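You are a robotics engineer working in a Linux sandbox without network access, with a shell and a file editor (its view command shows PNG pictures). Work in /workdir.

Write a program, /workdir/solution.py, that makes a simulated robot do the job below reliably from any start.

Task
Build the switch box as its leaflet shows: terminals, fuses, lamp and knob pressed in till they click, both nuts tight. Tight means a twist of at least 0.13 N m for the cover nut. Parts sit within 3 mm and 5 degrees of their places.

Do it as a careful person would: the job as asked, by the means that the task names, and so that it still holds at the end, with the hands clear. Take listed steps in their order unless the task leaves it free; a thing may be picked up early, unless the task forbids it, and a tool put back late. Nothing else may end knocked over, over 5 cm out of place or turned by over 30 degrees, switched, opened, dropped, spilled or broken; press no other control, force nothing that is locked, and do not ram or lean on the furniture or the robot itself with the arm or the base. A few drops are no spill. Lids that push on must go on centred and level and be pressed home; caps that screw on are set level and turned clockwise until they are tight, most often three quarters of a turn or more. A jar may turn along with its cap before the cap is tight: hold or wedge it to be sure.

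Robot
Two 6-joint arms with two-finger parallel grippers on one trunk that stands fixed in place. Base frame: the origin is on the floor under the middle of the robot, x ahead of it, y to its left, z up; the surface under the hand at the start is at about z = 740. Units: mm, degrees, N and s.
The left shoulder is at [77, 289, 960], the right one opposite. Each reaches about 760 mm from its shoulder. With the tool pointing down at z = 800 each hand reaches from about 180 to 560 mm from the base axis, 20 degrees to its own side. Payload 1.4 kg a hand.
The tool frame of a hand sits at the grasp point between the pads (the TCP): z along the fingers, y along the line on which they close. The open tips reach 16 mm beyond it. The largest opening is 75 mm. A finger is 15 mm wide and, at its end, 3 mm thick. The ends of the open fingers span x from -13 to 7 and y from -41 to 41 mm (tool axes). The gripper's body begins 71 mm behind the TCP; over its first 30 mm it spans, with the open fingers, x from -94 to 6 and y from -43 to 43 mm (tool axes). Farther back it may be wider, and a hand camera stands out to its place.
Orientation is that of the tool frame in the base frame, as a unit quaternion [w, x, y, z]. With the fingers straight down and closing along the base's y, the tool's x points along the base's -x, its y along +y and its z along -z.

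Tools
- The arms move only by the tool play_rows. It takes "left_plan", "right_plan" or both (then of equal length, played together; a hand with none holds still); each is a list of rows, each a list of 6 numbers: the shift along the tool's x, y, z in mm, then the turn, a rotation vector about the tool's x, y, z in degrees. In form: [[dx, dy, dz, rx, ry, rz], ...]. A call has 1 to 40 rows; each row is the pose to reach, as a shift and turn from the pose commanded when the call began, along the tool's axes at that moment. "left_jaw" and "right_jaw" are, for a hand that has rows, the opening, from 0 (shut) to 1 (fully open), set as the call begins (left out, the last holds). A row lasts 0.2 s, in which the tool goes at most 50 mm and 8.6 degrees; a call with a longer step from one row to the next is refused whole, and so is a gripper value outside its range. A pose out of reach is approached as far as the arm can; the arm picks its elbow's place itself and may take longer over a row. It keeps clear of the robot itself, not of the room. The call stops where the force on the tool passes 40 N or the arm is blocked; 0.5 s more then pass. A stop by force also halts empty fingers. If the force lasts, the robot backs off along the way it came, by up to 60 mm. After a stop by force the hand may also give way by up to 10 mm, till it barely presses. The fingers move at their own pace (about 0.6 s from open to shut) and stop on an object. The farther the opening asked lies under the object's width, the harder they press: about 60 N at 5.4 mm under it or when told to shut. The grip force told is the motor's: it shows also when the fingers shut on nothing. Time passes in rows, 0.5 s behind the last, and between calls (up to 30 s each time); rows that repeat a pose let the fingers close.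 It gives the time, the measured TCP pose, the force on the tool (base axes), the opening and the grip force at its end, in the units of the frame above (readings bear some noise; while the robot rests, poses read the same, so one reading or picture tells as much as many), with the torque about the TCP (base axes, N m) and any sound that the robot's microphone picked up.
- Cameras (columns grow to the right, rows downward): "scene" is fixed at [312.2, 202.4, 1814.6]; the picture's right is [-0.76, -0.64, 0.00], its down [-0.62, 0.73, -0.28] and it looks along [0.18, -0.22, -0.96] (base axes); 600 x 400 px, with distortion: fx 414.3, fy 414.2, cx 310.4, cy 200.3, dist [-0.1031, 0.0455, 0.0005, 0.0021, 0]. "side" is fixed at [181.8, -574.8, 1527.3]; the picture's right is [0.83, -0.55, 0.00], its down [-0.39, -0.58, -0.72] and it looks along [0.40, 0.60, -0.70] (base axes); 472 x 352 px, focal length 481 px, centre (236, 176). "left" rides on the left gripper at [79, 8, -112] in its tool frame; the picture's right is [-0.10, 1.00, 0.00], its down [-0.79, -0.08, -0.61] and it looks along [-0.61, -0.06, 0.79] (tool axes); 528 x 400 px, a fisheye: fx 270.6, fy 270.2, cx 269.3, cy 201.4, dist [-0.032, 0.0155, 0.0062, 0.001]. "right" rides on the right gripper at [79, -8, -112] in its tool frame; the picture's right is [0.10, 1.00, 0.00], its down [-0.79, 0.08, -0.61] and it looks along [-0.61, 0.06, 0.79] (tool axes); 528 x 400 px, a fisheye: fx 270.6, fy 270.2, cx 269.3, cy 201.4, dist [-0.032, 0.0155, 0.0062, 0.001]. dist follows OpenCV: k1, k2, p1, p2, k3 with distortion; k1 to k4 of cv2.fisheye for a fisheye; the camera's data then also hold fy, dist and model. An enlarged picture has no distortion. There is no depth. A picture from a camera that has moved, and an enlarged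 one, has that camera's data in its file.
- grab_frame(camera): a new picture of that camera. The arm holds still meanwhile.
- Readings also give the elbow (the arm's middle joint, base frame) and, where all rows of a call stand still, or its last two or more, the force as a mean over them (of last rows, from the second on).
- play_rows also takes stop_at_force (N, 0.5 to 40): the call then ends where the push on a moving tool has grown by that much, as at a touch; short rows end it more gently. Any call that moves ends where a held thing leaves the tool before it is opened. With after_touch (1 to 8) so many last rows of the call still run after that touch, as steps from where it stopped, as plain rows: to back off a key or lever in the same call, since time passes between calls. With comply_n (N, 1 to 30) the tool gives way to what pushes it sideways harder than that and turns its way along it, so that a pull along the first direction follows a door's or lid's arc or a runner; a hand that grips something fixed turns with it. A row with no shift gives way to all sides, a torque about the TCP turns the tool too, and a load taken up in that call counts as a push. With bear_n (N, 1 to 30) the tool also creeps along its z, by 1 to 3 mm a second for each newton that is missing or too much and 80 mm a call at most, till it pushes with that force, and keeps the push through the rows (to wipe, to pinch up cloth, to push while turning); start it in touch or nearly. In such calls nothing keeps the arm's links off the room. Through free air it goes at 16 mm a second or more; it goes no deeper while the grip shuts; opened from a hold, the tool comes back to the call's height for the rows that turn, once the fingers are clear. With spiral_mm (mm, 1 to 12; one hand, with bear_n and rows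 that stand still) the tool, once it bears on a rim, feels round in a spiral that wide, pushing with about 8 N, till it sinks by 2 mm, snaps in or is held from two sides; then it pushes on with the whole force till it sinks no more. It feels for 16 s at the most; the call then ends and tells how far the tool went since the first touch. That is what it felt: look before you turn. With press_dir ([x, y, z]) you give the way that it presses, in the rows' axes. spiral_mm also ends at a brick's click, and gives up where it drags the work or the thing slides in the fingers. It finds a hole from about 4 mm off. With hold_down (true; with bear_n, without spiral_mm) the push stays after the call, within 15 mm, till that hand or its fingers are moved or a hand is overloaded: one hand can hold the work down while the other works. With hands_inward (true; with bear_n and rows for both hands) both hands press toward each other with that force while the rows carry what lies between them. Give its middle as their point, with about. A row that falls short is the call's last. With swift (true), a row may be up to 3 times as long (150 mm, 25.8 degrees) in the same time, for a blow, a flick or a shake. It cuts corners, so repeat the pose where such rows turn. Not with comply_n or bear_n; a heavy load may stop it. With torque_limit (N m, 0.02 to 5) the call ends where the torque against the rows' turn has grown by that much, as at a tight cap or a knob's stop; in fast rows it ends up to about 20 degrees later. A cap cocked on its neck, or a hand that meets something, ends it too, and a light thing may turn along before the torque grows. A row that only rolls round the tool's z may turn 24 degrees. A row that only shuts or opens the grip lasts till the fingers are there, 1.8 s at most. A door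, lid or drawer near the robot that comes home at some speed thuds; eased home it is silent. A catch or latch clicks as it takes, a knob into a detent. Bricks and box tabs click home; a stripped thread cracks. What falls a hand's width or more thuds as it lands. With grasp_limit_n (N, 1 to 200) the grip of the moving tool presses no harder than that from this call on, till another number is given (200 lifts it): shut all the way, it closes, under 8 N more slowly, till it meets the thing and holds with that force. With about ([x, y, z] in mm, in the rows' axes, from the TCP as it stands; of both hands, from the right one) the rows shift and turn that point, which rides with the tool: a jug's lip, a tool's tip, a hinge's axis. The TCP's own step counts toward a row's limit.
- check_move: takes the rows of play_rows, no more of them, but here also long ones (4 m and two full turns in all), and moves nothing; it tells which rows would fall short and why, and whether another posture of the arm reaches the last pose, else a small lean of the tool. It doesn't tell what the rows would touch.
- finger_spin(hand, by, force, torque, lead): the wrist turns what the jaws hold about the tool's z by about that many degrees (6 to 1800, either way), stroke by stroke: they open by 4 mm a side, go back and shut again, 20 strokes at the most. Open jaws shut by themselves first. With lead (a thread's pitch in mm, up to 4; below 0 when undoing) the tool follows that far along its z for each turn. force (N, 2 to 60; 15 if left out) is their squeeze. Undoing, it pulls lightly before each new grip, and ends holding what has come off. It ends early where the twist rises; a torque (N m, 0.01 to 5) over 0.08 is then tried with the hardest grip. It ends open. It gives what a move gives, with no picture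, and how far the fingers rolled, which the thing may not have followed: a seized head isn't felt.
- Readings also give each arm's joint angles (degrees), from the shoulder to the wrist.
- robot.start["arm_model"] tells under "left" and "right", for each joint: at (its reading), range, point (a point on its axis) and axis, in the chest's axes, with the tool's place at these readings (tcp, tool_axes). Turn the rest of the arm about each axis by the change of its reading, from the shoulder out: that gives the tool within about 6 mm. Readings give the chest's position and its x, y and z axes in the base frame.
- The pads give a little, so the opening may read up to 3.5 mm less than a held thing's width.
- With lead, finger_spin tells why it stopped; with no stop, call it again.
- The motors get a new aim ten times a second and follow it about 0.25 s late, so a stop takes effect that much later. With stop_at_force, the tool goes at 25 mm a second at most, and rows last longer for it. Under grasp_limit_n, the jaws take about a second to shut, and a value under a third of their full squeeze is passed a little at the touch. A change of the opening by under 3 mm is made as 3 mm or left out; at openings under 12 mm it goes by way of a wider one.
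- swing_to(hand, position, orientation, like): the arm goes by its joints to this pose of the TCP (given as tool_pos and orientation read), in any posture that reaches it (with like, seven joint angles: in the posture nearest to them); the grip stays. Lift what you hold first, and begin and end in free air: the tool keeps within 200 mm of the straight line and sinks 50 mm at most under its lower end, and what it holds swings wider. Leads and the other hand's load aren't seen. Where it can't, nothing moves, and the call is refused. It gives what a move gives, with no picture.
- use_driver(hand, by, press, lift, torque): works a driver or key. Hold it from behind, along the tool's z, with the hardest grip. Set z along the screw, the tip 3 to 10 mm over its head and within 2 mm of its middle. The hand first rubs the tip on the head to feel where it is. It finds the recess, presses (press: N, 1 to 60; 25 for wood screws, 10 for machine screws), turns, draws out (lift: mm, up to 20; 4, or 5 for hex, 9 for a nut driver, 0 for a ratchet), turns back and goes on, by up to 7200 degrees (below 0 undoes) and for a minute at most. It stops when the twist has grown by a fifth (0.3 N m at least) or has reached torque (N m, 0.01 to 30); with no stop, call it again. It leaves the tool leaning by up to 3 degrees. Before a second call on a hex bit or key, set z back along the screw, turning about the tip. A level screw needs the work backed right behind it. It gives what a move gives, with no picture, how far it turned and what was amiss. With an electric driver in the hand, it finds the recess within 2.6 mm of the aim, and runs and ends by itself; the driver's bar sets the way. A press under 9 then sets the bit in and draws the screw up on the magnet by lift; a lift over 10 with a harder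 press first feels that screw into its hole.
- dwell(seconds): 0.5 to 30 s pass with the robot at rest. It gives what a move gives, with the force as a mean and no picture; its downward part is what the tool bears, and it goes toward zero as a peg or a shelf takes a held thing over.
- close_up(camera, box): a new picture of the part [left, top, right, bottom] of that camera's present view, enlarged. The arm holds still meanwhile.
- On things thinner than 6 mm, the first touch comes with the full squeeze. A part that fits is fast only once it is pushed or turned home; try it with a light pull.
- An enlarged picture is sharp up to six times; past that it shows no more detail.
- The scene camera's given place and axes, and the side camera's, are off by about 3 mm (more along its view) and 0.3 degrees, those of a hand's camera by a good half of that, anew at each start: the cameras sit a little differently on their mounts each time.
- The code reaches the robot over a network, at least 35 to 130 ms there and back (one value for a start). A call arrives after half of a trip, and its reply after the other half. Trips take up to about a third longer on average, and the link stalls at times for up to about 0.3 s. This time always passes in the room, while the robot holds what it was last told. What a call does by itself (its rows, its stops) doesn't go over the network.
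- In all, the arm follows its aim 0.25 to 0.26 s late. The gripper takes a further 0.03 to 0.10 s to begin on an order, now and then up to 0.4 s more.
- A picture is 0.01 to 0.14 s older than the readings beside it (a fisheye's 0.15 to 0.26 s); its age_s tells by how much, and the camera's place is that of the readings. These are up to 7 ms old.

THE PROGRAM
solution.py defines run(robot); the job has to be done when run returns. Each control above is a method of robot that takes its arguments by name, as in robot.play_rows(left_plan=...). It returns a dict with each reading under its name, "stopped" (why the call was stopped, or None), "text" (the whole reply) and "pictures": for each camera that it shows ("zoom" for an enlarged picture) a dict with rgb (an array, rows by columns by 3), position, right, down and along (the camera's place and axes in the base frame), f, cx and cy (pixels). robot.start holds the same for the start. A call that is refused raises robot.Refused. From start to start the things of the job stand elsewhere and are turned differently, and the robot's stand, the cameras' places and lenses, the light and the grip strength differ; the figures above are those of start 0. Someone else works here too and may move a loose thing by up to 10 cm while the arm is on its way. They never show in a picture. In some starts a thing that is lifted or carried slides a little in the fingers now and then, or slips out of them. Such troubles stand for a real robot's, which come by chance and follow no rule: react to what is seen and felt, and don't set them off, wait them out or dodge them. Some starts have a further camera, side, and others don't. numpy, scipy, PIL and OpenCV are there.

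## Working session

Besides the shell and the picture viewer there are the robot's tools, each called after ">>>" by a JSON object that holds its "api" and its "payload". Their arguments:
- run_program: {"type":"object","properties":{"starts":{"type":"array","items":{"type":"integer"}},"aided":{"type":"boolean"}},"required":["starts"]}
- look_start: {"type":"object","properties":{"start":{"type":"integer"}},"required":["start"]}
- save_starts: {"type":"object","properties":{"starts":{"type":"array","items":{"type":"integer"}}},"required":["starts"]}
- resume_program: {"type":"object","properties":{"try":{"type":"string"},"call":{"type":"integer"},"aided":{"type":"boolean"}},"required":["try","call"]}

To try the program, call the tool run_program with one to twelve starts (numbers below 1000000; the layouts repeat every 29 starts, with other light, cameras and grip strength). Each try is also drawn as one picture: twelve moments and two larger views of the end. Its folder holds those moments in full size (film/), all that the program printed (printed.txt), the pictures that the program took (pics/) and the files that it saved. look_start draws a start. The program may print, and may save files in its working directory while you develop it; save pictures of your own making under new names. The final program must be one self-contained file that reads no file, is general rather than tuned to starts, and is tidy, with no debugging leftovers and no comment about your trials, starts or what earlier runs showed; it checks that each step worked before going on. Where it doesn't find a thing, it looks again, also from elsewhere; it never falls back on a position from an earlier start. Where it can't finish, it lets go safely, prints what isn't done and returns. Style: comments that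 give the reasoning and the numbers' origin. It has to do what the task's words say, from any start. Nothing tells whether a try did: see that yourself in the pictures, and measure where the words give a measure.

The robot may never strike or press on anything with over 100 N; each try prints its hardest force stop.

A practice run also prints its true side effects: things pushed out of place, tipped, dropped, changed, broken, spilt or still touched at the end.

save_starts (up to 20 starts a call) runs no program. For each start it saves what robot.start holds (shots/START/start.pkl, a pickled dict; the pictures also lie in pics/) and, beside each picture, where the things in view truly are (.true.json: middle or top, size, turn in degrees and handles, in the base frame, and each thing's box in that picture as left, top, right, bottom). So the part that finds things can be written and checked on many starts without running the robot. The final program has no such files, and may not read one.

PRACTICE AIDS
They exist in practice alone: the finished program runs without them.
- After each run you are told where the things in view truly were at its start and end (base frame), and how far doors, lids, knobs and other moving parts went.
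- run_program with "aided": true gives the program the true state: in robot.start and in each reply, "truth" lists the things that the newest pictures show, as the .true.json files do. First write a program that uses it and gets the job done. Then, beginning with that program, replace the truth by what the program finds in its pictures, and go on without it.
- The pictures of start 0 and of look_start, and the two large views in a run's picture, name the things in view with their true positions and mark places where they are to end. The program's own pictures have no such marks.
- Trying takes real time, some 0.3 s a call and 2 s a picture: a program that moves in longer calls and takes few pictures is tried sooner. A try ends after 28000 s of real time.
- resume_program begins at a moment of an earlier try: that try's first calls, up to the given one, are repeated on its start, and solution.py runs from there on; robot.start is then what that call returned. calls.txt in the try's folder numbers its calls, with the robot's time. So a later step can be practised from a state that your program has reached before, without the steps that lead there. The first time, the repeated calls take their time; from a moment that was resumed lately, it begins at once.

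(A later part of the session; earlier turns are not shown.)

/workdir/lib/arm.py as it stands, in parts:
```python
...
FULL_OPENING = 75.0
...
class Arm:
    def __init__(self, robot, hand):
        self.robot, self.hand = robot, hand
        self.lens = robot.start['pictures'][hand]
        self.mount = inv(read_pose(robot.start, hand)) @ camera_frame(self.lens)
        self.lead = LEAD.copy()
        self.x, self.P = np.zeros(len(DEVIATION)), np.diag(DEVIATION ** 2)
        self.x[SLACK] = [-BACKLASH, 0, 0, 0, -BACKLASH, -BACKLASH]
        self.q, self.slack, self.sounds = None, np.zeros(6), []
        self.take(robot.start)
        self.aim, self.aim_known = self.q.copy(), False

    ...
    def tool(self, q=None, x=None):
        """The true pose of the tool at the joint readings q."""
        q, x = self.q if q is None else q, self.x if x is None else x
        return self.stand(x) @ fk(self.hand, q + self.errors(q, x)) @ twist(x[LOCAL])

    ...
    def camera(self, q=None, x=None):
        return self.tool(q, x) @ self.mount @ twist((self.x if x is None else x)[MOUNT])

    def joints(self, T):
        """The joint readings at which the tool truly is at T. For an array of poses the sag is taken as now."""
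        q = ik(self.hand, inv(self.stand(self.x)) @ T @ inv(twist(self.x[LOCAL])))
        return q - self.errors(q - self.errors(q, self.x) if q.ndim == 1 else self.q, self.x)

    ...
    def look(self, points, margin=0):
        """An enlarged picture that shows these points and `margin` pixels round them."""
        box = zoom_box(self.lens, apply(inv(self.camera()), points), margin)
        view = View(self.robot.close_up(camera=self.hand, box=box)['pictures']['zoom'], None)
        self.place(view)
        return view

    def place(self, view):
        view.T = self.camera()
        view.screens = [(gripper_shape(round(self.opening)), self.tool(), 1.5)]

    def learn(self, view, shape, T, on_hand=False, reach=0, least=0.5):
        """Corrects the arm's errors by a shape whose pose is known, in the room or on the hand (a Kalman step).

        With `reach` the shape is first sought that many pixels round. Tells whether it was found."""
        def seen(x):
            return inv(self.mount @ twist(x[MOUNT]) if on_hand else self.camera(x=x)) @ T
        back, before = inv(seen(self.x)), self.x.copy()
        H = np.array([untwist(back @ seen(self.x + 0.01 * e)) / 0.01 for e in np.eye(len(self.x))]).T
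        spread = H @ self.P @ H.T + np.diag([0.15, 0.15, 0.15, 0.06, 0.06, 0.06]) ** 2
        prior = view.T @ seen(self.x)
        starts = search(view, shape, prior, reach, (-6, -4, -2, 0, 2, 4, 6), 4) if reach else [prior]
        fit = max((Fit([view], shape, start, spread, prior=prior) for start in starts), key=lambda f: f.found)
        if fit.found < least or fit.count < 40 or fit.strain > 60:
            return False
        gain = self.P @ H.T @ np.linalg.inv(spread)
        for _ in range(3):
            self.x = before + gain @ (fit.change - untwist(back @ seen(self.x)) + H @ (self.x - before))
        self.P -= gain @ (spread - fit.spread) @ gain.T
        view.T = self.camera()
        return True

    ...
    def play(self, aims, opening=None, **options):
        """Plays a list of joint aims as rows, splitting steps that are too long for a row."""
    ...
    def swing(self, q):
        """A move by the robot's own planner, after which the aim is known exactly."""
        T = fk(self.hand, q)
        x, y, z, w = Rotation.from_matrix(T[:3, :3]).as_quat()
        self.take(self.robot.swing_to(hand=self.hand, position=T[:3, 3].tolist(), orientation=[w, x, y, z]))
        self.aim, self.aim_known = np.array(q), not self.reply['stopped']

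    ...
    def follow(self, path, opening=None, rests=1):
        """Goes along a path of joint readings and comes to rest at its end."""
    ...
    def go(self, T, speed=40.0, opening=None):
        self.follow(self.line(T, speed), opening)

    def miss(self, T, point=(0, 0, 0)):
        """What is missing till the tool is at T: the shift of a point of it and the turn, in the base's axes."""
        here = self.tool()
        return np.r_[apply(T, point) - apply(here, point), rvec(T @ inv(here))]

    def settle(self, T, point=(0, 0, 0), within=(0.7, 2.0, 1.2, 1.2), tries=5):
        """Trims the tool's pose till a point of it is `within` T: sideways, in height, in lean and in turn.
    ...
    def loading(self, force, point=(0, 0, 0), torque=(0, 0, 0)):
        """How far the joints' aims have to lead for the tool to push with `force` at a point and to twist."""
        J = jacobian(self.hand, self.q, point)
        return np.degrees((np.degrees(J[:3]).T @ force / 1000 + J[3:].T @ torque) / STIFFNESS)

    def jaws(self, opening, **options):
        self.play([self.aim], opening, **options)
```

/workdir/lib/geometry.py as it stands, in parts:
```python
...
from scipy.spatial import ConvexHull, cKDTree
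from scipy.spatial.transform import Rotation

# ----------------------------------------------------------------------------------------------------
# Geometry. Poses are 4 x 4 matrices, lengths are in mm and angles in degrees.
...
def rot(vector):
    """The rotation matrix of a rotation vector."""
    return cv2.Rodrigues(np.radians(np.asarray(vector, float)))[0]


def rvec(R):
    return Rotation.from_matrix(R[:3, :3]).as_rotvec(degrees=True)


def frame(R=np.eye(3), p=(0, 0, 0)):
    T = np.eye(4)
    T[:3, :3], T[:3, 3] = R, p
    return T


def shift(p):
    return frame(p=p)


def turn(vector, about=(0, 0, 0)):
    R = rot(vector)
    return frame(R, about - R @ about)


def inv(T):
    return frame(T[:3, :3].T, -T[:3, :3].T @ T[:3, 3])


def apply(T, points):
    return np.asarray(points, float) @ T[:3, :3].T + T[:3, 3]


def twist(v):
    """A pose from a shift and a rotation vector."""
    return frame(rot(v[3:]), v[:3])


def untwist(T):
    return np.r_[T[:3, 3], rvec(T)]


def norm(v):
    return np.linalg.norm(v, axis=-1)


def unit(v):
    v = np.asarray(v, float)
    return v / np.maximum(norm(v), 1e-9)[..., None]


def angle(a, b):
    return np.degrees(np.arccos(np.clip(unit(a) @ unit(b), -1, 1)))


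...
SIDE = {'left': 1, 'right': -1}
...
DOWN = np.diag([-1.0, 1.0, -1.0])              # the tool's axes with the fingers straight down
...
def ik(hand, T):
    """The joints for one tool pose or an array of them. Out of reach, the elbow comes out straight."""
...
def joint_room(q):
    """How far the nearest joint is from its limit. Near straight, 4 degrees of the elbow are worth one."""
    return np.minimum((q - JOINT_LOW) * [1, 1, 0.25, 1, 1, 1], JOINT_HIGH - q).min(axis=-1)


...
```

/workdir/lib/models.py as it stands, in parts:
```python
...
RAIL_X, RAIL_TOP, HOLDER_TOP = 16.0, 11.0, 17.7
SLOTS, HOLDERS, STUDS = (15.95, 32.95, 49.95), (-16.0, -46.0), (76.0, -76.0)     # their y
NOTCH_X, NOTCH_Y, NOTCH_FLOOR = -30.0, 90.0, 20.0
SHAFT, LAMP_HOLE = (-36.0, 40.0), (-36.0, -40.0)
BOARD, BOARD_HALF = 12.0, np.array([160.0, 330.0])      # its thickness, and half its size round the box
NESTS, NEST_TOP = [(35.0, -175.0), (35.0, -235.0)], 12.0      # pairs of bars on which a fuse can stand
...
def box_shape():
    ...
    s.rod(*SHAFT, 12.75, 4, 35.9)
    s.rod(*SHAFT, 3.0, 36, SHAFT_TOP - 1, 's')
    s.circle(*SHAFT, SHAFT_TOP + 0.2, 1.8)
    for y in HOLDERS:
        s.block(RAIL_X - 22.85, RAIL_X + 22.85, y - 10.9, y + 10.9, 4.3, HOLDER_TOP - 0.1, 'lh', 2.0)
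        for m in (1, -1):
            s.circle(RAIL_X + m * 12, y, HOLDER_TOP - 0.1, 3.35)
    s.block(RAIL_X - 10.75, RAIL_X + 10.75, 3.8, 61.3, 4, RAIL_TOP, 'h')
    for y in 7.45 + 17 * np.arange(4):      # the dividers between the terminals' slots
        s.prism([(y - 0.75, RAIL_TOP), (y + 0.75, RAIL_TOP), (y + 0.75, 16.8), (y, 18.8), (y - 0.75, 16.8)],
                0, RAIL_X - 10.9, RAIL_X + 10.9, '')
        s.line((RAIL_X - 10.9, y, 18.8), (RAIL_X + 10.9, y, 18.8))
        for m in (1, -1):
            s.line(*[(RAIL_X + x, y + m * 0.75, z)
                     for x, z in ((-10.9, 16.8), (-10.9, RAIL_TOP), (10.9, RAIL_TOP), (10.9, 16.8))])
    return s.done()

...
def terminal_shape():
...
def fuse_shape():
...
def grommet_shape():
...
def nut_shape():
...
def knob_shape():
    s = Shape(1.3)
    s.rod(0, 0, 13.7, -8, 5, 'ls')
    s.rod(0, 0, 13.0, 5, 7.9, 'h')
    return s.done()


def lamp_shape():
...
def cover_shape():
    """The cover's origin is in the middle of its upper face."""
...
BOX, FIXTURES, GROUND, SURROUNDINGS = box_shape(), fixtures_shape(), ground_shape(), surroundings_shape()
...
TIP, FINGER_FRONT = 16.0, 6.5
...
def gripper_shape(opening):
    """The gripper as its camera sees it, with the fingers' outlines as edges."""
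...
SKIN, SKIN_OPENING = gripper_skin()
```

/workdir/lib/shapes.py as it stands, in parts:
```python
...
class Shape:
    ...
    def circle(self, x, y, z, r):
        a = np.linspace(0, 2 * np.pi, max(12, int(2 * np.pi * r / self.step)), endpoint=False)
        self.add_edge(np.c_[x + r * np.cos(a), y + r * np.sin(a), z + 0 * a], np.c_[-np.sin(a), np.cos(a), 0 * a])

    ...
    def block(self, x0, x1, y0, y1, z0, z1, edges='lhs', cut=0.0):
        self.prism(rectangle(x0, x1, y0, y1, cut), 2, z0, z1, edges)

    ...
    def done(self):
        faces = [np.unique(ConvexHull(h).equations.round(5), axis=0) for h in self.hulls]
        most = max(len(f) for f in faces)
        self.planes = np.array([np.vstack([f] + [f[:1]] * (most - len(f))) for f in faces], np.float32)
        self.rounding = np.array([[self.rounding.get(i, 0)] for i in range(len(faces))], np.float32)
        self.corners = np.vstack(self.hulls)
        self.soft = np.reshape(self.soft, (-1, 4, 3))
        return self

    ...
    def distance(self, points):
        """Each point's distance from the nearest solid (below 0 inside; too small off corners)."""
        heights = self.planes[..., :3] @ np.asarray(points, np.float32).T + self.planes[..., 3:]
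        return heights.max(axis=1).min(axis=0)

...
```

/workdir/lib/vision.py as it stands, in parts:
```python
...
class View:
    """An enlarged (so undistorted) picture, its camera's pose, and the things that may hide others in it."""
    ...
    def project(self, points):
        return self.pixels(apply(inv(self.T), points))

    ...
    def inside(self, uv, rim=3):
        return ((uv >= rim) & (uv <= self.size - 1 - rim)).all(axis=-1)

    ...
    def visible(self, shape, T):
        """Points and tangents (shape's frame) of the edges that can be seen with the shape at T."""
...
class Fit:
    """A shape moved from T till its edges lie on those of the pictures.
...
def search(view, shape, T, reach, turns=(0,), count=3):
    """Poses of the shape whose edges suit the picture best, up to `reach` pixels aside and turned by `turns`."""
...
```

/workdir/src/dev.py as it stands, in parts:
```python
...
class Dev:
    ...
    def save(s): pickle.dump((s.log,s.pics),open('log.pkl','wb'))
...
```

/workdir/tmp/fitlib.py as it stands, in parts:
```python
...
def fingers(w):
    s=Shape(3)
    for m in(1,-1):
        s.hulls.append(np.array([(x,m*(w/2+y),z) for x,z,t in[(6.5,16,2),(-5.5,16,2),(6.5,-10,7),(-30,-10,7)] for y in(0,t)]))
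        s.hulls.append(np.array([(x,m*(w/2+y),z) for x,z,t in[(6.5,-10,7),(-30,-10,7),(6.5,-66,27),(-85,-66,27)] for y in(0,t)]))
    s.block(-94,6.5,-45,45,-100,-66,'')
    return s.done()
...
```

```bash
cd /workdir && sed -i 's/self.x\[SLACK\] = \[-BACKLASH, 0, 0, 0, -BACKLASH, -BACKLASH\]/self.x[SLACK] = -BACKLASH * np.array([1, 0.6, 0.6, 0.5, 1, 0.8])/' lib/arm.py && cat > lib/things.py <<'EOF'
from arm import *

# ----------------------------------------------------------------------------------------------------
# The parts and the bench
# ----------------------------------------------------------------------------------------------------

UPRIGHT, ON_SIDE, ON_END, UPSIDE_DOWN = (turn(v) for v in (0 * X, 90 * X, 90 * Y, 180 * X))
BOARD_TOP = 752.0       # the table's height, as the task gives it, and the board's thickness


class Kind:
    """A kind of part: its shape, the ways it lies, those it may be laid down in, and how it can be gripped.

    A grip is the line on which the fingers close, the point between them and the part's width there."""

    def __init__(self, name, shape, lies, rests, grips, likeness):
        self.name, self.shape = name, shape
        self.lies, self.rests = ([shift(-Z * apply(T, shape.corners)[:, 2].min()) @ T for T in ways]
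                                 for ways in (lies, rests))
        self.twins = np.array([turn(Z * 360 * k / likeness) for k in range(likeness)])     # turns that don't show
        self.round = likeness > 2
        self.radius = norm(shape.corners).max()
        grasps = []
        for (line, point, width), lean, depth in itertools.product(grips, range(0, 360, 5), (1.5, 4, 7, 10)):
            for closing in (line, -line) if line[2] or likeness == 1 else (line,):
                along = rot(line * lean) @ (X if line[2] else -Z)
                G = frame(np.c_[np.cross(closing, along), closing, along], point + (depth - TIP) * along)
                if shape.distance(apply(G, SKIN + SKIN_OPENING * width)).min() > 0:
                    grasps.append((G, width, depth))
        self.grasps, self.widths, self.depths = (np.array(v) for v in zip(*grasps))

    def nearest_twin(self, T, like):
        """The pose that looks the same as T and is turned least from `like`."""
        if self.round:
            side = inv(T) @ like
            return T @ turn(Z * np.degrees(np.arctan2(side[1, 0] - side[0, 1], side[0, 0] + side[1, 1])))
        return min(T @ self.twins, key=lambda twin: norm(rvec(inv(like) @ twin)))


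EVERY_WAY = (ON_SIDE, UPRIGHT, UPSIDE_DOWN, ON_END)
TERMINAL = Kind('terminal', terminal_shape(), EVERY_WAY, (UPRIGHT, ON_SIDE),
                [(X, 3 * Z, 40), (Y, 4 * Z, 14), (Z, 3 * Z, 22)], 2)
FUSE = Kind('fuse', fuse_shape(), (ON_SIDE, UPSIDE_DOWN, ON_END), (ON_SIDE, ON_END),
            [(X, 5 * Z, 42), (Y, 6 * Z, 18), (Z, 5 * Z, 18)], 2)
GROMMET = Kind('grommet', grommet_shape(), (UPRIGHT, ON_SIDE, UPSIDE_DOWN, ON_END), (UPRIGHT, ON_SIDE),
               [(Y, 4 * Z, 13), (X, 0 * Z, 28), (Z, 0 * Z, 25)], 2)
NUT = Kind('nut', nut_shape(), (UPRIGHT, UPSIDE_DOWN, ON_SIDE), (UPRIGHT, UPSIDE_DOWN, ON_SIDE),
           [(X, 2.5 * Z, 21.4)], 24)
KNOB = Kind('knob', knob_shape(), (UPRIGHT, UPSIDE_DOWN, ON_SIDE), (UPRIGHT, UPSIDE_DOWN, ON_SIDE),
            [(X, 0 * Z, 27.4)], 24)
LAMP = Kind('lamp', lamp_shape(), (UPRIGHT, ON_SIDE), (UPRIGHT,), [(X, 10 * Z, 17.5)], 24)
COVER = Kind('cover', cover_shape(), (UPRIGHT,), (), [(Y, np.array([10, 0, 15.0]), 58.6)], 1)


class Part:
    def __init__(self, name, kind, T=None):
        self.name, self.kind, self.T = name, kind, T
        self.seated = False


class Bench:
    """Where everything is."""

    def __init__(self, box, parts):
        self.box, self.parts = box, parts

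    def at(self, x, y, z):
        return self.box @ shift((x, y, z))

    def solids(self, but=None):
        """The fixed things and the loose ones, as shapes with their poses."""
        others = [part for part in self.parts if part is not but and part.T is not None]
        fixed = [(shape, self.box) for shape in (BOX, FIXTURES, SURROUNDINGS)]
        fixed += [(part.kind.shape, part.T) for part in others if part.seated or part.kind is COVER]
        return fixed, [(part.kind.shape, part.T) for part in others if not (part.seated or part.kind is COVER)]

    def clearance(self, points, but=None, doubt=0.0):
        """How far points, each in `doubt` by so many mm, keep from the ground, fixed things and loose ones."""
        doubt = doubt + np.zeros(len(points))
        gaps = []
        for group in ([(GROUND, self.box)], *self.solids(but)):
            gap = 25.0
            for shape, T in group:
                local = (points - T[:3, 3]) @ T[:3, :3]
                near = ((local > shape.low - gap) & (local < shape.high + gap)).all(axis=1)
                if near.any():
                    gap = min(gap, (shape.distance(local[near]) - doubt[near]).min())
            gaps.append(gap)
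        return gaps

    def gripper_clearance(self, T, openings, but=None):
        """The same for the gripper at T. A degree's error in its lean puts its far ends in doubt."""
        points = np.vstack([apply(T, SKIN + SKIN_OPENING * opening) for opening in openings])
        low = points[:, 2] < self.box[2, 3] + 110
        return self.clearance(points[low], but, np.tile(0.017 * norm(SKIN - TIP * Z), len(openings))[low])

    def free_spots(self, part):
        """Places on the board with room to lay a part down."""
        grid = itertools.product(range(-130, 120, 40), range(-280, 281, 40))
        ring = np.array([(0, 0, 10), *[rot(Z * a) @ (r, 0, 10) for a in range(0, 360, 30) for r in (10, 20)]])
        return [T for T in (self.at(x, y, 0) for x, y in grid) if min(self.clearance(apply(T, ring), part)[1:]) > 16]

    def free_nests(self, part):
        nests = [self.at(x, y, NEST_TOP + 4) for x, y in NESTS] if part.kind is FUSE else []
        return [T for T in nests if self.clearance(apply(T, FUSE.shape.skin), part)[2] > 5]


# ----------------------------------------------------------------------------------------------------
# Planning: which hand takes a part how, and where it is laid down to be taken anew
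# ----------------------------------------------------------------------------------------------------

LIFT = 55.0             # takes a part's foot from the box's floor over its rim
PICK_ROOM, RELEASE_ROOM = (14.0, 7.0), 5.0      # how much wider than a part the fingers come, and leave


class Move:
    """A part is taken at `start` and put at `end`, with the tool at `grasp` in the part's frame."""

    def __init__(self, arm, kind, index, start, end, room, last):
        self.arm, self.start, self.end, self.room, self.last = arm, start, end, room, last
        self.index, self.grasp, self.width = index, kind.grasps[index], kind.widths[index]


def shortfall(value, enough, least):
    """A cost that grows from 0 where a value is `enough` to 1 at its `least`, and bars anything below."""
    return np.where(value < least, np.inf, np.clip((enough - value) / (enough - least), 0, 1) ** 2)


class Planner:
    """Finds the cheapest chain of moves that takes a part to its seat.

    A move costs 1, and more with little room for the joints or the gripper. Reach is worked out for every
    place and grasp at once; collisions, which take longer, only for the places that a best chain uses."""

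    def __init__(self, bench, arms, part):
        self.bench, self.arms, self.part, self.kind = bench, arms, part, part.kind
        self.lows = {}

    def reach_costs(self, P, floor):
        """Costs by arm, twin and grasp of holding the part at P, with nothing in the way but a level floor."""
        kind = self.kind
        T = (P @ kind.twins)[:, None] @ kind.grasps
        key = (P[2] - [0, 0, 0, floor]).round(2).tobytes()
        if key not in self.lows:
            up = T[..., 2, :3]
            self.lows[key] = (up @ SKIN_HULL.T).min(axis=-1) + T[..., 2, 3] - floor - np.abs(up[..., 1]) * kind.widths / 2
        open_to = (self.lows[key] > 0) & (T[..., 2, 2] < -0.35)
        costs = np.full((len(self.arms), *open_to.shape), np.inf, np.float32)
        for cost, arm in zip(costs, self.arms):
            room = np.minimum(*(joint_room(arm.joints(shift(Z * z) @ T[open_to])) for z in (0, LIFT)))
            cost[open_to] = 0.8 * shortfall(room, 9, 1.5) + 0.1 * (1 + T[open_to][:, 2, 2])
        return costs

    def crowd_cost(self, T, width, rooms):
        """The cost of the gripper's nearness to other things, with the best of these openings."""
        options = []
        for k, room in enumerate(rooms):
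            ground, fixed, loose = self.bench.gripper_clearance(T, [min(width + room, FULL_OPENING), width], self.part)
            options.append((0.3 * shortfall(ground, 3, 0.3) + shortfall(fixed, 5, 0.3)
                            + 1.5 * shortfall(loose, 4, -2) + 0.3 * k, room))
            if options[0][0] < 0.3:
                break
        return min(options)

    def add_crowding(self, P, costs, rooms, wanted):
        """Adds the collisions' costs for each wanted grasp's best twin; bars the other grasps' twins."""
        for g in np.flatnonzero(wanted & np.isfinite(costs).any(axis=(0, 1))):
            best = np.full(len(self.arms), np.inf)
            for t in np.argsort(costs[:, :, g].min(axis=0)):
                if (costs[:, t, g] < best - 0.03).any():
                    T = P @ self.kind.twins[t] @ self.kind.grasps[g]
                    costs[:, t, g] += self.crowd_cost(T, self.kind.widths[g], rooms)[0]
                    best = np.minimum(best, costs[:, t, g])
                else:
                    costs[:, t, g] = np.inf

    def plan(self, seat, final_costs, avoid=()):
        """The chain of moves to the seat, or None. `final_costs` rates the grasps for seating the part."""
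        kind, bench, top = self.kind, self.bench, self.bench.box[2, 3]
        yaws = [turn(Z * a) for a in range(0, 360, 30)]
        stops = [(T, 0.2) for T in bench.free_nests(self.part)]
        for spot, rest in itertools.product(bench.free_spots(self.part), kind.rests):
            level = abs(rest[2, 2]) > 0.9
            stops += [(spot @ yaw @ rest, 0.1 if rest[2, 3] < 15 else 0.6)
                      for yaw in (yaws if not level else yaws[:1] if kind.round else yaws[:6])]
        places = [self.part.T, seat] + [T for T, _ in stops]
        tolls = np.array([np.inf, np.inf] + [toll for _, toll in stops])
        costs = [self.reach_costs(P, top - BOARD if k == 0 else top) for k, P in enumerate(places)]
        costs[1] += final_costs
        for arm, index in avoid:
            like = (norm(kind.grasps[:, :3, 2] - kind.grasps[index, :3, 2]) < 0.2) & (kind.widths == kind.widths[index])
            costs[0][self.arms.index(arm), :, like] += 1.5
        rooms = [PICK_ROOM, (RELEASE_ROOM,)] + [PICK_ROOM[:1]] * len(stops)
        table = np.array([c.min(axis=1).ravel() for c in costs])
        checked = np.zeros((len(places), len(kind.grasps)), bool)
        fee = np.tile(1 + 0.25 * shortfall(kind.depths, 9, 0), len(self.arms))
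        for _ in range(400):
            chain = self.cheapest(table, fee, tolls)
            if chain is None:
                return None
            fresh = [(p, h % len(kind.grasps)) for a, h, b in chain for p in (a, b) if not checked[p, h % len(kind.grasps)]]
            if not fresh:
                return [self.move(places, costs, rooms, *link) for link in chain]
            for p, g in fresh:
                wanted = ~checked[p] & ((p < 2) | (norm(kind.grasps[:, :3, 2] - kind.grasps[g, :3, 2]) < 0.3))
                self.add_crowding(places[p], costs[p], rooms[p], wanted)
                checked[p] |= wanted
                table[p] = costs[p].min(axis=1).ravel()
        return None

    @staticmethod
    def cheapest(table, fee, tolls):
        """Links (place, hold, place) from place 0 to place 1, given each place's cost for each hold."""
        holds, stages, best = table[0] + fee, [], (np.inf, None)
        for length in range(1, 6):
            ends = holds + table[1]
            if ends.min() < best[0]:
                chain, hold, place = [], ends.argmin(), 1
                for came_from, brought_by in reversed(stages):
                    chain.insert(0, (came_from[hold], hold, place))
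                    place = came_from[hold]
                    hold = brought_by[place]
                best = ends.min(), [(0, hold, place)] + chain
            if best[0] < length + 1.1:
                break
            laid = table + holds.astype(np.float32)
            taken = table + (laid.min(axis=1) + tolls).astype(np.float32)[:, None]
            stages.append((taken.argmin(axis=0), laid.argmin(axis=1)))
            holds = taken.min(axis=0) + fee
        return best[1]

    def move(self, places, costs, rooms, a, hold, b):
        side, g = divmod(hold, len(self.kind.grasps))
        start, end = (places[p] @ self.kind.twins[costs[p][side, :, g].argmin()] for p in (a, b))
        cost, room = self.crowd_cost(start @ self.kind.grasps[g], self.kind.widths[g], rooms[a])
        move = Move(self.arms[side], self.kind, g, start, end, room, b == 1)
        move.costs = (costs[a][side, :, g].min(), costs[b][side, :, g].min())
        return move
EOF
python3 - <<'EOF'
s=open('/workdir/lib/shapes.py').read()
s=s.replace("""        self.corners = np.vstack(self.hulls)
""","""        self.corners = np.vstack(self.hulls)
        self.low, self.high = self.corners.min(axis=0), self.corners.max(axis=0)
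""")
open('/workdir/lib/shapes.py','w').write(s)
s=open('/workdir/lib/models.py').read()
s+="SKIN_HULL = SKIN[ConvexHull(SKIN).vertices]\n"
open('/workdir/lib/models.py','w').write(s)
EOF
cat > lib/devtools.py <<'EOF'
import sys,json,glob,pickle,time
from things import *
from PIL import Image
np.set_printoptions(precision=2,suppress=True,linewidth=200)
KINDS={'cover panel':COVER,'cable grommet':GROMMET,'cover nut':NUT,'fuse carrier':FUSE,'pilot lamp':LAMP,'fluted knob':KNOB,'grey terminal':TERMINAL,'blue terminal':TERMINAL,'green terminal':TERMINAL}
def truth_of(i):
    th={}
    for f in glob.glob(f'/workdir/shots/{i%29}/pics/*.true.json'):
        for t in json.load(open(f))['things']: th[(t['name'],tuple(t['centre']))]=t
    return list(th.values())
def truth_bench(th):
    c=[t for t in th if t['name']=='switch box'][0]['centre'];B=shift([c[0],c[1],752]);parts=[]
    for t in th:
        if t['name'] in KINDS:
            k=KINDS[t['name']];T=shift(t['centre'])@turn(Z*(t['yaw']+90))@turn(X*t['tilt'])
            if k is COVER: T=shift([t['centre'][0],t['centre'][1],767])
            parts.append(Part(t['name'],k,T))
    return Bench(B,parts)
class FakeRobot:
    def __init__(s,i): s.start=pickle.load(open(f'/workdir/shots/{i}/start.pkl','rb'))
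def draw(view,items,scale=1,gain=1.0):
    im=np.clip(cv2.resize(view.rgb,None,fx=scale,fy=scale,interpolation=cv2.INTER_CUBIC)*gain,0,255).astype(np.uint8)
    for it in items:
        sh,T=it[:2];col=it[2] if len(it)>2 else (255,0,255)
        p,t=view.visible(sh,T)
        for u,v in (view.project(apply(T,p))+.5)*scale-.5:
            cv2.circle(im,(int(u*16),int(v*16)),10,col,-1,cv2.LINE_AA,4)
    return im
def sheet(ims,cols,name='/workdir/tmp/m.png'):
    h=max(i.shape[0] for i in ims);w=max(i.shape[1] for i in ims)
    W=np.zeros((h*((len(ims)+cols-1)//cols),w*cols,3),np.uint8)
    for i,m in enumerate(ims): W[(i//cols)*h:(i//cols)*h+m.shape[0],(i%cols)*w:(i%cols)*w+m.shape[1]]=m
    Image.fromarray(W).save(name)
def describe(m,B):
    def tl(T):
        T=T@m.grasp;return f"{'CD' if T[2,0]<0 else 'BD'}{angle(T[:3,2],-Z):.0f}"
    e=inv(B)@m.end
    return f"{m.arm.hand[0]} w{m.width:.0f} d{0 if not hasattr(m,'depth') else m.depth} {tl(m.start)}>{tl(m.end)} ({m.costs[0]:.1f},{m.costs[1]:.1f})"+('' if m.last else f"@{e[0,3]:.0f},{e[1,3]:.0f},{e[2,3]:.0f}")
EOF
cat > tmp/p1.py <<'EOF'
import sys,time;sys.path.insert(0,'/workdir/lib')
t=time.time()
from devtools import *
print('import',time.time()-t,[len(k.grasps) for k in (TERMINAL,FUSE,GROMMET,NUT,KNOB,LAMP,COVER)],len(SKIN))
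for i in map(int,sys.argv[1:]):
    b=truth_bench(truth_of(i));R=FakeRobot(i);arms=[Arm(R,h) for h in SIDE]
    def of(n): return [p for p in b.parts if p.name.startswith(n)]
    steps=[(of(c)[0],b.at(RAIL_X,y,19)) for c,y in zip(('green','blue','grey'),SLOTS)]
    steps+=[(p,b.at(RAIL_X,y,HOLDER_TOP+4)) for p,y in zip(of('fuse'),HOLDERS)]
    steps+=[(p,b.at(NOTCH_X,np.sign(m)*90,29.5)) for p,m in zip(sorted(of('cable'),key=lambda p:p.T[1,3]),(-1,1))]
    steps+=[(of('cover p')[0],b.at(0,0,45))]+[(p,b.at(0,m*76,55)) for p,m in zip(sorted(of('cover n'),key=lambda p:p.T[1,3]),(-1,1))]
    steps+=[(of('fluted')[0],b.at(*SHAFT,54)),(of('pilot')[0],b.at(*LAMP_HOLE,45.2))]
    print('start',i,b.box[1,3])
    for p,seat in steps:
        t=time.time();k=p.kind
        fc=np.where((k.widths==22)|(k.widths==25)|(k.widths==28)|((k is TERMINAL)&(k.widths==14)),np.inf,0)+0.5*(1+k.grasps[:,2,2])
        pl=Planner(b,arms,p).plan(seat,fc)
        for m in pl or []: m.depth=k.depths[m.index]
        print('  ',p.name[:8],f'{time.time()-t:.1f}s',' | '.join(describe(m,b.box) for m in pl) if pl else 'NONE')
        p.T=seat;p.seated=True
EOF
python3 tmp/p1.py 2 14 4
```

```text
import 1.2322609424591064 [632, 656, 1152, 288, 288, 37, 245] 2000
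start 2 -80.0
   green te 2.9s r w40 d1.5 CD50>BD40 (1.1,0.0)@-130,120,14 | r w40 d10.0 BD5>BD5 (0.0,0.1)
   blue ter 4.8s r w40 d4.0 CD0>CD0 (0.0,0.0)@-130,120,7 | r w40 d1.5 BD35>CD55 (0.0,0.0)@-130,-120,14 | l w40 d4.0 CD40>CD40 (0.0,0.8)
   grey ter 2.2s r w40 d1.5 CD50>BD40 (0.2,0.0)@-130,-120,14 | r w40 d10.0 BD15>BD15 (0.0,1.1)
   fuse car 2.7s r w42 d4.0 CD5>CD5 (0.0,0.0)@-130,-120,9 | r w42 d1.5 BD35>CD55 (0.0,0.7)
   fuse car 3.6s r w18 d4.0 CD25>CD25 (0.4,0.0)@-130,-120,9 | r w42 d4.0 BD35>CD55 (0.0,0.6)@35,-175,16 | r w42 d1.5 CD20>CD20 (0.0,0.1)
   cable gr 2.0s r w13 d7.0 CD32>CD15 (0.0,0.0)
   cable gr 1.7s l w13 d10.0 CD20>CD20 (0.0,0.0)
   cover pa 0.1s l w59 d10.0 CD45>CD45 (0.0,0.2)
   cover nu 4.3s r w21 d7.0 BD0>BD0 (0.0,0.0)
   cover nu 4.5s l w21 d4.0 CD25>CD25 (0.0,0.1)
   fluted k 6.0s r w27 d4.0 BD5>BD5 (0.0,0.0)
   pilot la 0.6s r w18 d4.0 BD0>BD0 (0.0,0.0)
start 14 120.0
   green te 8.5s l w40 d4.0 BD0>BD0 (0.0,0.0)@-130,-120,7 | l w40 d1.5 BD35>CD55 (0.0,0.0)@-130,-120,14 | l w40 d7.0 BD0>BD0 (0.0,0.0)
   blue ter 2.0s r w40 d1.5 BD35>CD55 (0.1,0.0)@-130,-120,14 | l w40 d7.0 CD5>CD5 (0.0,0.4)
   grey ter 7.4s r w40 d4.0 CD6>BD5 (0.0,0.0)@-130,-200,7 | l w40 d1.5 BD35>CD55 (0.0,0.0)@-130,-120,14 | l w40 d7.0 CD10>CD10 (0.0,0.8)
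   fuse car 1.8s l w18 d1.5 CD40>CD40 (0.1,0.1)
   fuse car 1.7s r w42 d1.5 CD45>BD45 (0.0,0.1)@35,-235,16 | r w18 d1.5 CD45>CD45 (0.1,0.4)
   cable gr 1.2s l w13 d10.0 CD35>CD35 (0.2,0.1)
   cable gr 1.7s l w13 d7.0 CD20>CD20 (0.0,0.0)
   cover pa 0.2s l w59 d10.0 CD25>CD25 (0.0,0.1)
   cover nu 5.0s l w21 d4.0 BD20>BD20 (0.0,0.0)
   cover nu 4.4s l w21 d7.0 BD0>BD0 (0.0,0.0)
   fluted k 6.2s l w27 d1.5 CD25>CD25 (0.0,0.1)
   pilot la 0.6s r w18 d1.5 CD30>CD30 (0.0,0.1)
start 4 70.0
   green te 8.5s r w22 d1.5 CD0>CD0 (0.0,0.0)@-130,-40,7 | l w40 d1.5 BD35>CD55 (0.0,0.0)@-130,-160,14 | l w40 d7.0 CD25>CD25 (0.0,0.1)
   blue ter 1.5s l w40 d1.5 CD50>BD40 (0.2,0.0)@-130,-120,14 | l w40 d1.5 CD35>CD35 (0.0,0.2)
   grey ter 1.7s r w40 d1.5 CD50>BD40 (1.0,0.0)@-130,-160,14 | l w40 d1.5 CD25>CD25 (0.0,0.7)
   fuse car 1.9s r w18 d1.5 CD40>CD40 (0.0,0.1)
   fuse car 9.5s r w42 d4.0 BD0>BD0 (0.0,0.0)@-130,-280,9 | r w42 d1.5 CD50>BD40 (0.0,0.1)@35,-235,16 | r w18 d1.5 CD45>CD45 (0.1,0.4)
   cable gr 1.7s l w13 d7.0 CD30>CD30 (0.0,0.1)
   cable gr 2.0s l w13 d7.0 CD15>CD15 (0.0,0.0)
   cover pa 0.2s l w59 d10.0 CD25>CD25 (0.0,0.1)
   cover nu 4.0s r w21 d1.5 CD15>CD0 (0.1,0.0)@-130,-280,11 | l w21 d4.0 CD50>BD40 (0.0,0.1)
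   cover nu 4.9s l w21 d7.0 BD0>BD0 (0.0,0.0)
   fluted k 6.7s l w27 d1.5 CD25>CD25 (0.0,0.1)
   pilot la 0.6s r w18 d4.0 BD25>BD25 (0.0,0.1)
```

```bash
cd /workdir && python3 - <<'EOF'
s=open('lib/arm.py').read()
s=s.replace('''    def learn(self, view, shape, T, on_hand=False, reach=0, least=0.5):
        """Corrects the arm's errors by a shape whose pose is known, in the room or on the hand (a Kalman step).

        With `reach` the shape is first sought that many pixels round. Tells whether it was found."""
''','''    def learn(self, view, shape, T, on_hand=False, least=0.5):
        """Corrects the arm's errors by a shape whose pose is known, in the room or on the hand (a Kalman step).

        Tells whether the shape was found."""
''')
s=s.replace('''        starts = search(view, shape, prior, reach, (-6, -4, -2, 0, 2, 4, 6), 4) if reach else [prior]
''','''        doubt = 2.5 * np.sqrt(np.diag(spread))
        reach, swivel = norm(doubt[:3]) * view.f / norm(seen(self.x)[:3, 3]), int(doubt[3:].max() / 2)
        starts = search(view, shape, prior, min(reach, 130), 2 * np.arange(-swivel, swivel + 1), 4) if reach > 12 else [prior]
''')
s=s.replace('''        fit = max((Fit([view], shape, start, spread, prior=prior) for start in starts), key=lambda f: f.found)
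''','''        fit = max((Fit([view], shape, start, spread, prior=prior) for start in starts), key=lambda f: f.found)
        trace('learn', self.hand, len(starts), fit.count, fit.found, fit.strain, fit.change, view=view, items=[(shape, fit.T)])
''')
s=s.replace('''        view = View(self.robot.close_up(camera=self.hand, box=box)['pictures']['zoom'], None)
        self.place(view)
        return view

    def place(self, view):
        view.T = self.camera()
        view.screens = [(gripper_shape(round(self.opening)), self.tool(), 1.5)]
''','''        picture = self.robot.close_up(camera=self.hand, box=box)['pictures']['zoom']
        return View(picture, self.camera(), [(gripper_shape(round(self.opening)), self.tool(), 1.5)])
''')
s=s.replace('''        view.T = self.camera()
        return True''','''        view.T = self.camera()
        view.screens[:1] = [(gripper_shape(round(self.opening)), self.tool(), 1.5)]
        return True''')
open('lib/arm.py','w').write(s)
s=open('lib/geometry.py').read()
s=s.replace("from scipy.spatial.transform import Rotation\n","from scipy.spatial.transform import Rotation\nfrom tracing import trace\n")
s+='''

def adjoint(T):
    """Takes a twist in the frame T into the frame that T is given in."""
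    R = T[:3, :3]
    return np.block([[R, np.radians(np.cross(T[:3, 3], R.T)).T], [np.zeros((3, 3)), R]])
'''
open('lib/geometry.py','w').write(s)
EOF
cat > lib/tracing.py <<'EOF'
"""Development only: lines with trace(...) are stripped from the final program."""
import numpy as np,os,time,pickle
np.set_printoptions(precision=2,suppress=True,linewidth=250)
S=dict(n=0,on=False,robot=None,t0=time.time(),pics=True)
def fmt(a):
    if isinstance(a,(float,np.floating)): return f'{a:.2f}'
    return str(a)
def trace(*a,view=None,items=()):
    if not S['on']: return
    tag=''
    if view is not None and S['pics']:
        from devtools import draw,Image
        S['n']+=1;tag=f" #{S['n']}";os.makedirs('dbg',exist_ok=True)
        Image.fromarray(draw(view,items,1.5,1.4)).save(f"dbg/{S['n']:03d}.jpg",quality=88)
    r=S['robot']
    with open('trace.txt','a') as f: print(f"[{r.calls if r else ''} {time.time()-S['t0']:.0f}s]",*map(fmt,a),tag,file=f)
class Counting:
    def __init__(s,robot): s.r=robot;s.start=robot.start;s.Refused=robot.Refused;s.calls=0;s.truth=robot.start.get('truth');S['robot']=s;S['on']=True
    def __getattr__(s,n):
        f=getattr(s.r,n)
        def g(**k):
            r=f(**k);s.calls+=1;s.last=r
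            if r.get('truth'): s.truth=r['truth']
            return r
        return g
EOF
cat > lib/hands.py <<'EOF'
from things import *

# ----------------------------------------------------------------------------------------------------
# What the hands do
# ----------------------------------------------------------------------------------------------------

PARKED = np.array([35, 0, 100, 80, 0, 0.0])     # the left arm's joints beside the board, out of the cameras' way


def pointing(p, yaw=0.0, lean=0.0):
    """A tool pose: fingers down, then leaning away from the robot and turned about the vertical."""
    return frame(rot(Z * yaw) @ rot(-Y * lean) @ DOWN, p)


def spread_in(T, deviations):
    """The covariance, in a part's frame, of a twist with these deviations in the frame T (given in the part's)."""
    return adjoint(T) @ np.diag(np.square(deviations)) @ adjoint(T).T


class Hand:
    """An arm at the bench, and the part that it holds."""

    def __init__(self, arm, bench):
        self.arm, self.bench = arm, bench
        self.part, self.grip = None, None       # the part and its pose in the tool's frame

    def clearance(self, T, opening):
        gaps = self.bench.gripper_clearance(T, [opening], self.part)
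        if self.part:
            gaps += self.bench.clearance(apply(T @ self.grip, self.part.kind.shape.skin), self.part)
        return min(gaps)

    def travel(self, q, opening=None):
        """Goes to the joints q through free air, the shoulder raising the arm on the way as far as is needed."""
        arm = self.arm
        if not arm.aim_known:
            arm.swing(arm.q)
        wide = max(arm.opening, opening or 0)
        enough = min(20, *(self.clearance(arm.tool(end), wide) - 1 for end in (arm.q, q)))
        for bump in (0, 3, 6, 10, 15, 22, 30):
            n = int(max((np.abs(q - arm.q) / [3, 3, 3, 4.5, 4.5, 5]).max(), bump / 1.5)) + 2
            share = (1 - np.cos(np.pi * np.arange(1, n + 1) / n)) / 2
            path = arm.q + np.outer(share, q - arm.q) - np.outer(np.sin(np.pi * share) ** 0.6 * bump, np.eye(6)[1])
            path[-1] = q
            if all(self.clearance(arm.tool(step), wide) > enough for step in path):
                break
        arm.follow(path, opening)

    def park(self):
        q = PARKED * [SIDE[self.arm.hand], 1, 1, 1, 1, 1]
        if np.abs(self.arm.q - q).max() > 8:
            self.travel(q)

    def look(self, points, but=None, margin=0):
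        """A picture of these points in which the hand's load and all things but one count as screens."""
        view = self.arm.look(points, margin)
        view.screens += [(part.kind.shape, part.T, 1.0) for part in self.bench.parts
                         if part is not but and part is not self.part and part.T is not None
                         and view.inside(view.project(part.T[:3, 3]), -150)]
        if self.part and self.part is not but:
            view.screens.append((self.part.kind.shape, self.arm.tool() @ self.grip, 3.0))
        return view

    def sight_box(self, margin=0):
        """Looks at the box to learn where the tool truly is."""
        view = self.look(apply(self.bench.box, BOX.corners), margin=margin)
        return self.arm.learn(view, BOX, self.bench.box)

    def calibrate(self):
        """Learns the arm's errors from its own fingers and from views of the box in very different postures."""
        arm, middle = self.arm, apply(self.bench.box, 30 * Z)
        poses = []
        for yaw, lean, far in itertools.product(range(-120, 121, 20), range(-10, 51, 10), (230, 280)):
            T = pointing((0, 0, 0), yaw, lean)
            T = shift(middle - apply(T @ arm.mount, unit((0, -0.3, 1)) * far)) @ T
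            if joint_room(ik(arm.hand, T)) > 4 and T[2, 3] > middle[2] + 85 and T[0, 3] < middle[0] + 40:
                poses.append(T)
        joints = ik(arm.hand, np.array(poses))
        apart, found = 1000 - np.abs(joints[:, 3:] - [40, 0, 0]).sum(axis=1), 0
        for _ in range(9):
            k = apart.argmax()
            apart = np.minimum(apart, norm((joints - joints[k]) * [2, 2, 1, 1, 1.5, 0.5]))
            self.travel(arm.joints(poses[k]), FULL_OPENING)
            if not found:
                view = arm.look(apply(arm.tool(), [(0, y, z) for y in (-55, 55) for z in (-15, 20)]))
                view.screens = []
                arm.learn(view, gripper_shape(arm.opening), np.eye(4), on_hand=True)
            found += self.sight_box(0 if found else 150)
            if found == 5:
                return True
        return found > 1

    def refit(self, part, T):
        """Fits a part that should lie near T to a new picture."""
        view = self.look(apply(T, part.kind.shape.corners), part, 30)
        view.screens += [(BOX, self.bench.box, 0.5), (FIXTURES, self.bench.box, 0.3)]
        spread = spread_in(inv(frame(p=T[:3, 3]) ) @ T, (5, 5, 1.5, 0.7, 0.7, 6)) if 0 else spread_in(frame(T[:3, :3].T), (5, 5, 1.5, 0.7, 0.7, 6))
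        fits = [Fit([view], part.kind.shape, start, spread, prior=T) for start in [T] + search(view, part.kind.shape, T, 40, (-8, 0, 8), 3)]
        fit = max(fits, key=lambda f: f.found)
        trace('refit', part.name, fit.count, fit.found, fit.strain, fit.T[:3, 3], rvec(fit.T @ inv(T)), view=view, items=[(part.kind.shape, fit.T)])
        return fit

    def pick(self, part, move):
        arm = self.arm
        self.travel(arm.joints(shift(Z * LIFT) @ move.start @ move.grasp), move.width + move.room)
        fit = self.refit(part, move.start)
        T = part.kind.nearest_twin(fit.T, move.start) @ move.grasp
        above = min(part.kind.shape.skin @ T[2, :3].max() if 0 else 25, 25)
        arm.go(shift(Z * above) @ T)
        arm.settle(shift(Z * above) @ T, TIP * Z, (1.2, 4, 1.5, 1.5))
        arm.go(T, 25)
        arm.settle(T, TIP * Z, (1.5, 1.2, 2, 2), 2)
        trace('at grasp', arm.miss(T, TIP * Z))
        self.grip = inv(arm.tool()) @ T @ inv(move.grasp)
        arm.jaws(0)
        trace('shut', arm.opening, arm.squeeze)
        self.part = part
        arm.go(shift(Z * LIFT) @ T)
        return self.check_grip(move)

    def check_grip(self, move):
        """Measures how the part sits in the fingers."""
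        arm, part = self.arm, self.part
        # The pads centre the part and square it; it is free to sit otherwise only in their plane.
        nominal = inv(move.grasp)
        off = untwist(shift(-(TIP - 5) * Z) @ self.grip @ move.grasp @ shift((TIP - 5) * Z)) * [1, 0, 1, 0, 1, 0]
        prior = shift((TIP - 5) * Z) @ twist(off) @ shift(-(TIP - 5) * Z) @ nominal
        view = self.look(apply(arm.tool() @ prior, part.kind.shape.corners), part, 30)
        view.screens[1:] = []
        T = arm.tool() @ prior
        spread = spread_in(move.grasp @ shift((TIP - 5) * Z), (2.5, 0.5, 2.5, 1, 5, 1))
        fits = [Fit([view], part.kind.shape, start, spread, prior=T) for start in [T] + search(view, part.kind.shape, T, 30, (0,), 2)]
        fit = max(fits, key=lambda f: f.found - 0.005 * f.strain)
        self.grip = inv(arm.tool()) @ fit.T
        trace('grip', part.name, arm.opening, fit.count, fit.found, fit.strain, untwist(self.grip @ move.grasp), view=view, items=[(part.kind.shape, fit.T)])
        return fit
EOF
cat > exp/e7.py <<'EOF'
import sys;sys.path.insert(0,'/workdir/lib')
from devtools import *
from hands import *
from tracing import Counting
def setup(robot):
    robot=Counting(robot);b=truth_bench(robot.start['truth'] if isinstance(robot.start['truth'],list) else robot.start['truth']['things'])
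    H={h:Hand(Arm(robot,h),b) for h in SIDE}
    for h in H.values(): h.arm.swing(PARKED*[SIDE[h.arm.hand],1,1,1,1,1])
    return robot,b,H
def final(k): return np.where((k.widths==22)|(k.widths==25)|(k.widths==28)|((k is TERMINAL)&(k.widths==14)),np.inf,0)+0.5*(1+k.grasps[:,2,2])
def insert(robot,H,b,p,seat,hover,forces=(4,8,12,16,20,24,28,32)):
    pl=Planner(b,[h.arm for h in H.values()],p).plan(seat,final(p.kind));m=pl[0];h=H[m.arm.hand];a=h.arm
    trace('PLAN',p.name,[describe(x,b.box) for x in pl])
    for o in H.values():
        if o is not h: o.park()
    h.pick(p,m);p.T=None
    pt=lambda:h.grip[:3,3]
    h.travel(a.joints(shift(Z*max(LIFT,hover+15))@m.end@inv(h.grip)))
    h.sight_box();h.check_grip(m)
    end=p.kind.nearest_twin(m.end,a.tool()@h.grip)
    T=shift(Z*hover)@end@inv(h.grip);a.go(T);a.settle(T,pt());h.sight_box()
    trace('hover',a.settle(T,pt()),a.miss(T,pt()))
    S=end@inv(h.grip)
    for z in (hover/2,4,0):
        T=shift(Z*z)@S;a.go(T,15);trace('z',z,a.miss(S,pt()),a.force,a.sounds)
    q=a.q.copy();base=a.joints(S)
    for F in forces:
        aim=base+a.loading(-Z*F,pt())+np.where(a.loading(-Z*10,pt())>0,a.lead[1],a.lead[0])*[0,1,1,0,0,0]
        a.play([(a.aim+aim)/2,aim,aim]);trace('F',F,a.miss(S,pt()),a.force,a.opening,a.sounds)
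        if a.sounds: trace(a.reply['text']);a.sounds=[];break
    a.play([a.aim+(a.q-a.aim)*f for f in(.3,.6,.9,1)]);trace('relaxed',a.miss(S,pt()),a.force)
    return h,m,S
def release(h,p,m,S):
    a=h.arm
    a.jaws(m.width+RELEASE_ROOM+1);h.part=None;p.T=m.end;p.seated=True
    a.go(shift(Z*LIFT)@S);h.sight_box()
    f=h.refit(p,m.end);trace('seated',untwist(inv(m.end)@f.T))
def run(robot):
    robot,b,H=setup(robot)
    for h in H.values(): trace('cal',h.calibrate(),h.arm.x);h.park()
    def of(n): return [p for p in b.parts if p.name.startswith(n)]
    for p,seat,hover in [(of('blue')[0],b.at(RAIL_X,SLOTS[1],19),20),([p for p in of('fuse') if p.T[2,2]>.9][0],b.at(RAIL_X,HOLDERS[0],HOLDER_TOP+4),18)]+[(p,b.at(NOTCH_X,m*90,29.5),32) for p,m in zip(sorted(of('cable'),key=lambda p:p.T[1,3]),(-1,1))]:
        h,m,S=insert(robot,H,b,p,seat,hover);release(h,p,m,S)
EOF
cp exp/e7.py solution.py; python3 -c "
import sys;sys.path.insert(0,'exp');import e7"
```

```text
(no output)
```

>>> {"api": "run_program", "payload": {"starts": [5], "aided": true}}

```text
start 5: the program crashed; ended at 221 s after 129 calls; force stops 0; side effects: sb grommet0 is still touched; picture: runs/012_start5/film.png
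truly, at the start (base frame, mm): cable grommet middle [409.0, -7.0, 765.0], turned -76.0 degrees; cable grommet middle [440.0, 126.0, 765.0], turned 72.0 degrees; cover panel middle [606.0, 195.0, 776.0], turned -90.0 degrees; grey terminal middle [647.0, -292.0, 759.0], turned 33.0 degrees; blue terminal middle [421.0, -270.0, 766.0], turned -90.0 degrees; green terminal middle [448.0, -197.0, 759.0], turned 89.0 degrees; fuse carrier middle [559.0, -173.0, 761.0], turned -89.0 degrees; cover nut middle [407.0, 285.0, 759.0], turned -71.0 degrees; fuse carrier middle [556.0, -265.0, 768.0], turned -90.0 degrees; cover nut middle [343.0, -273.0, 747.0], turned -23.0 degrees; pilot lamp middle [556.0, -325.0, 768.0], turned 90.0 degrees; fluted knob middle [479.0, -266.0, 760.0], turned 68.0 degrees; switch box middle [521.0, -30.0, 781.0], turned -90.0 degrees; assembly board middle [521.0, -30.0, 752.0], turned -90.0 degrees
truly, at the end (base frame, mm): cable grommet middle [493.0, -119.0, 802.0], turned -90.0 degrees; cable grommet middle [440.0, 126.0, 765.0], turned 72.0 degrees; cover panel middle [606.0, 195.0, 776.0], turned -90.0 degrees; grey terminal middle [647.0, -292.0, 759.0], turned 32.0 degrees; blue terminal middle [537.0, 4.0, 771.0], turned 90.0 degrees; green terminal middle [448.0, -197.0, 759.0], turned 89.0 degrees; fuse carrier middle [559.0, -173.0, 761.0], turned -90.0 degrees; cover nut middle [407.0, 285.0, 759.0], turned -71.0 degrees; fuse carrier middle [537.0, -45.0, 775.0], turned -90.0 degrees; cover nut middle [343.0, -273.0, 747.0], turned -23.0 degrees; pilot lamp middle [556.0, -325.0, 768.0], turned 90.0 degrees; fluted knob middle [479.0, -266.0, 760.0], turned 68.0 degrees; switch box middle [521.0, -29.0, 781.0], turned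 -90.0 degrees; assembly board middle [521.0, -30.0, 752.0], turned -90.0 degrees; switch box leaflet middle [816.0, -63.0, 873.0], turned -85.0 degrees; folded work shirt middle [489.0, 496.0, 769.0], turned -89.0 degrees
Traceback (most recent call last):
  File "solution.py", line 43, in run
    h,m,S=insert(robot,H,b,p,seat,hover);release(h,p,m,S)
          ~~~~~~^^^^^^^^^^^^^^^^^^^^^^^^
  File "solution.py", line 29, in insert
    a.play([(a.aim+aim)/2,aim,aim]);trace('F',F,a.miss(S,pt()),a.force,a.opening,a.sounds)
    ~~~~~~^^^^^^^^^^^^^^^^^^^^^^^^^
  File "/workdir/lib/arm.py", line 141, in play
    raise Blocked(self.reply['stopped'])
arm.Blocked: stopped in row 3 (right hand): the arm was blocked; the commanded pose is now the measured one
```

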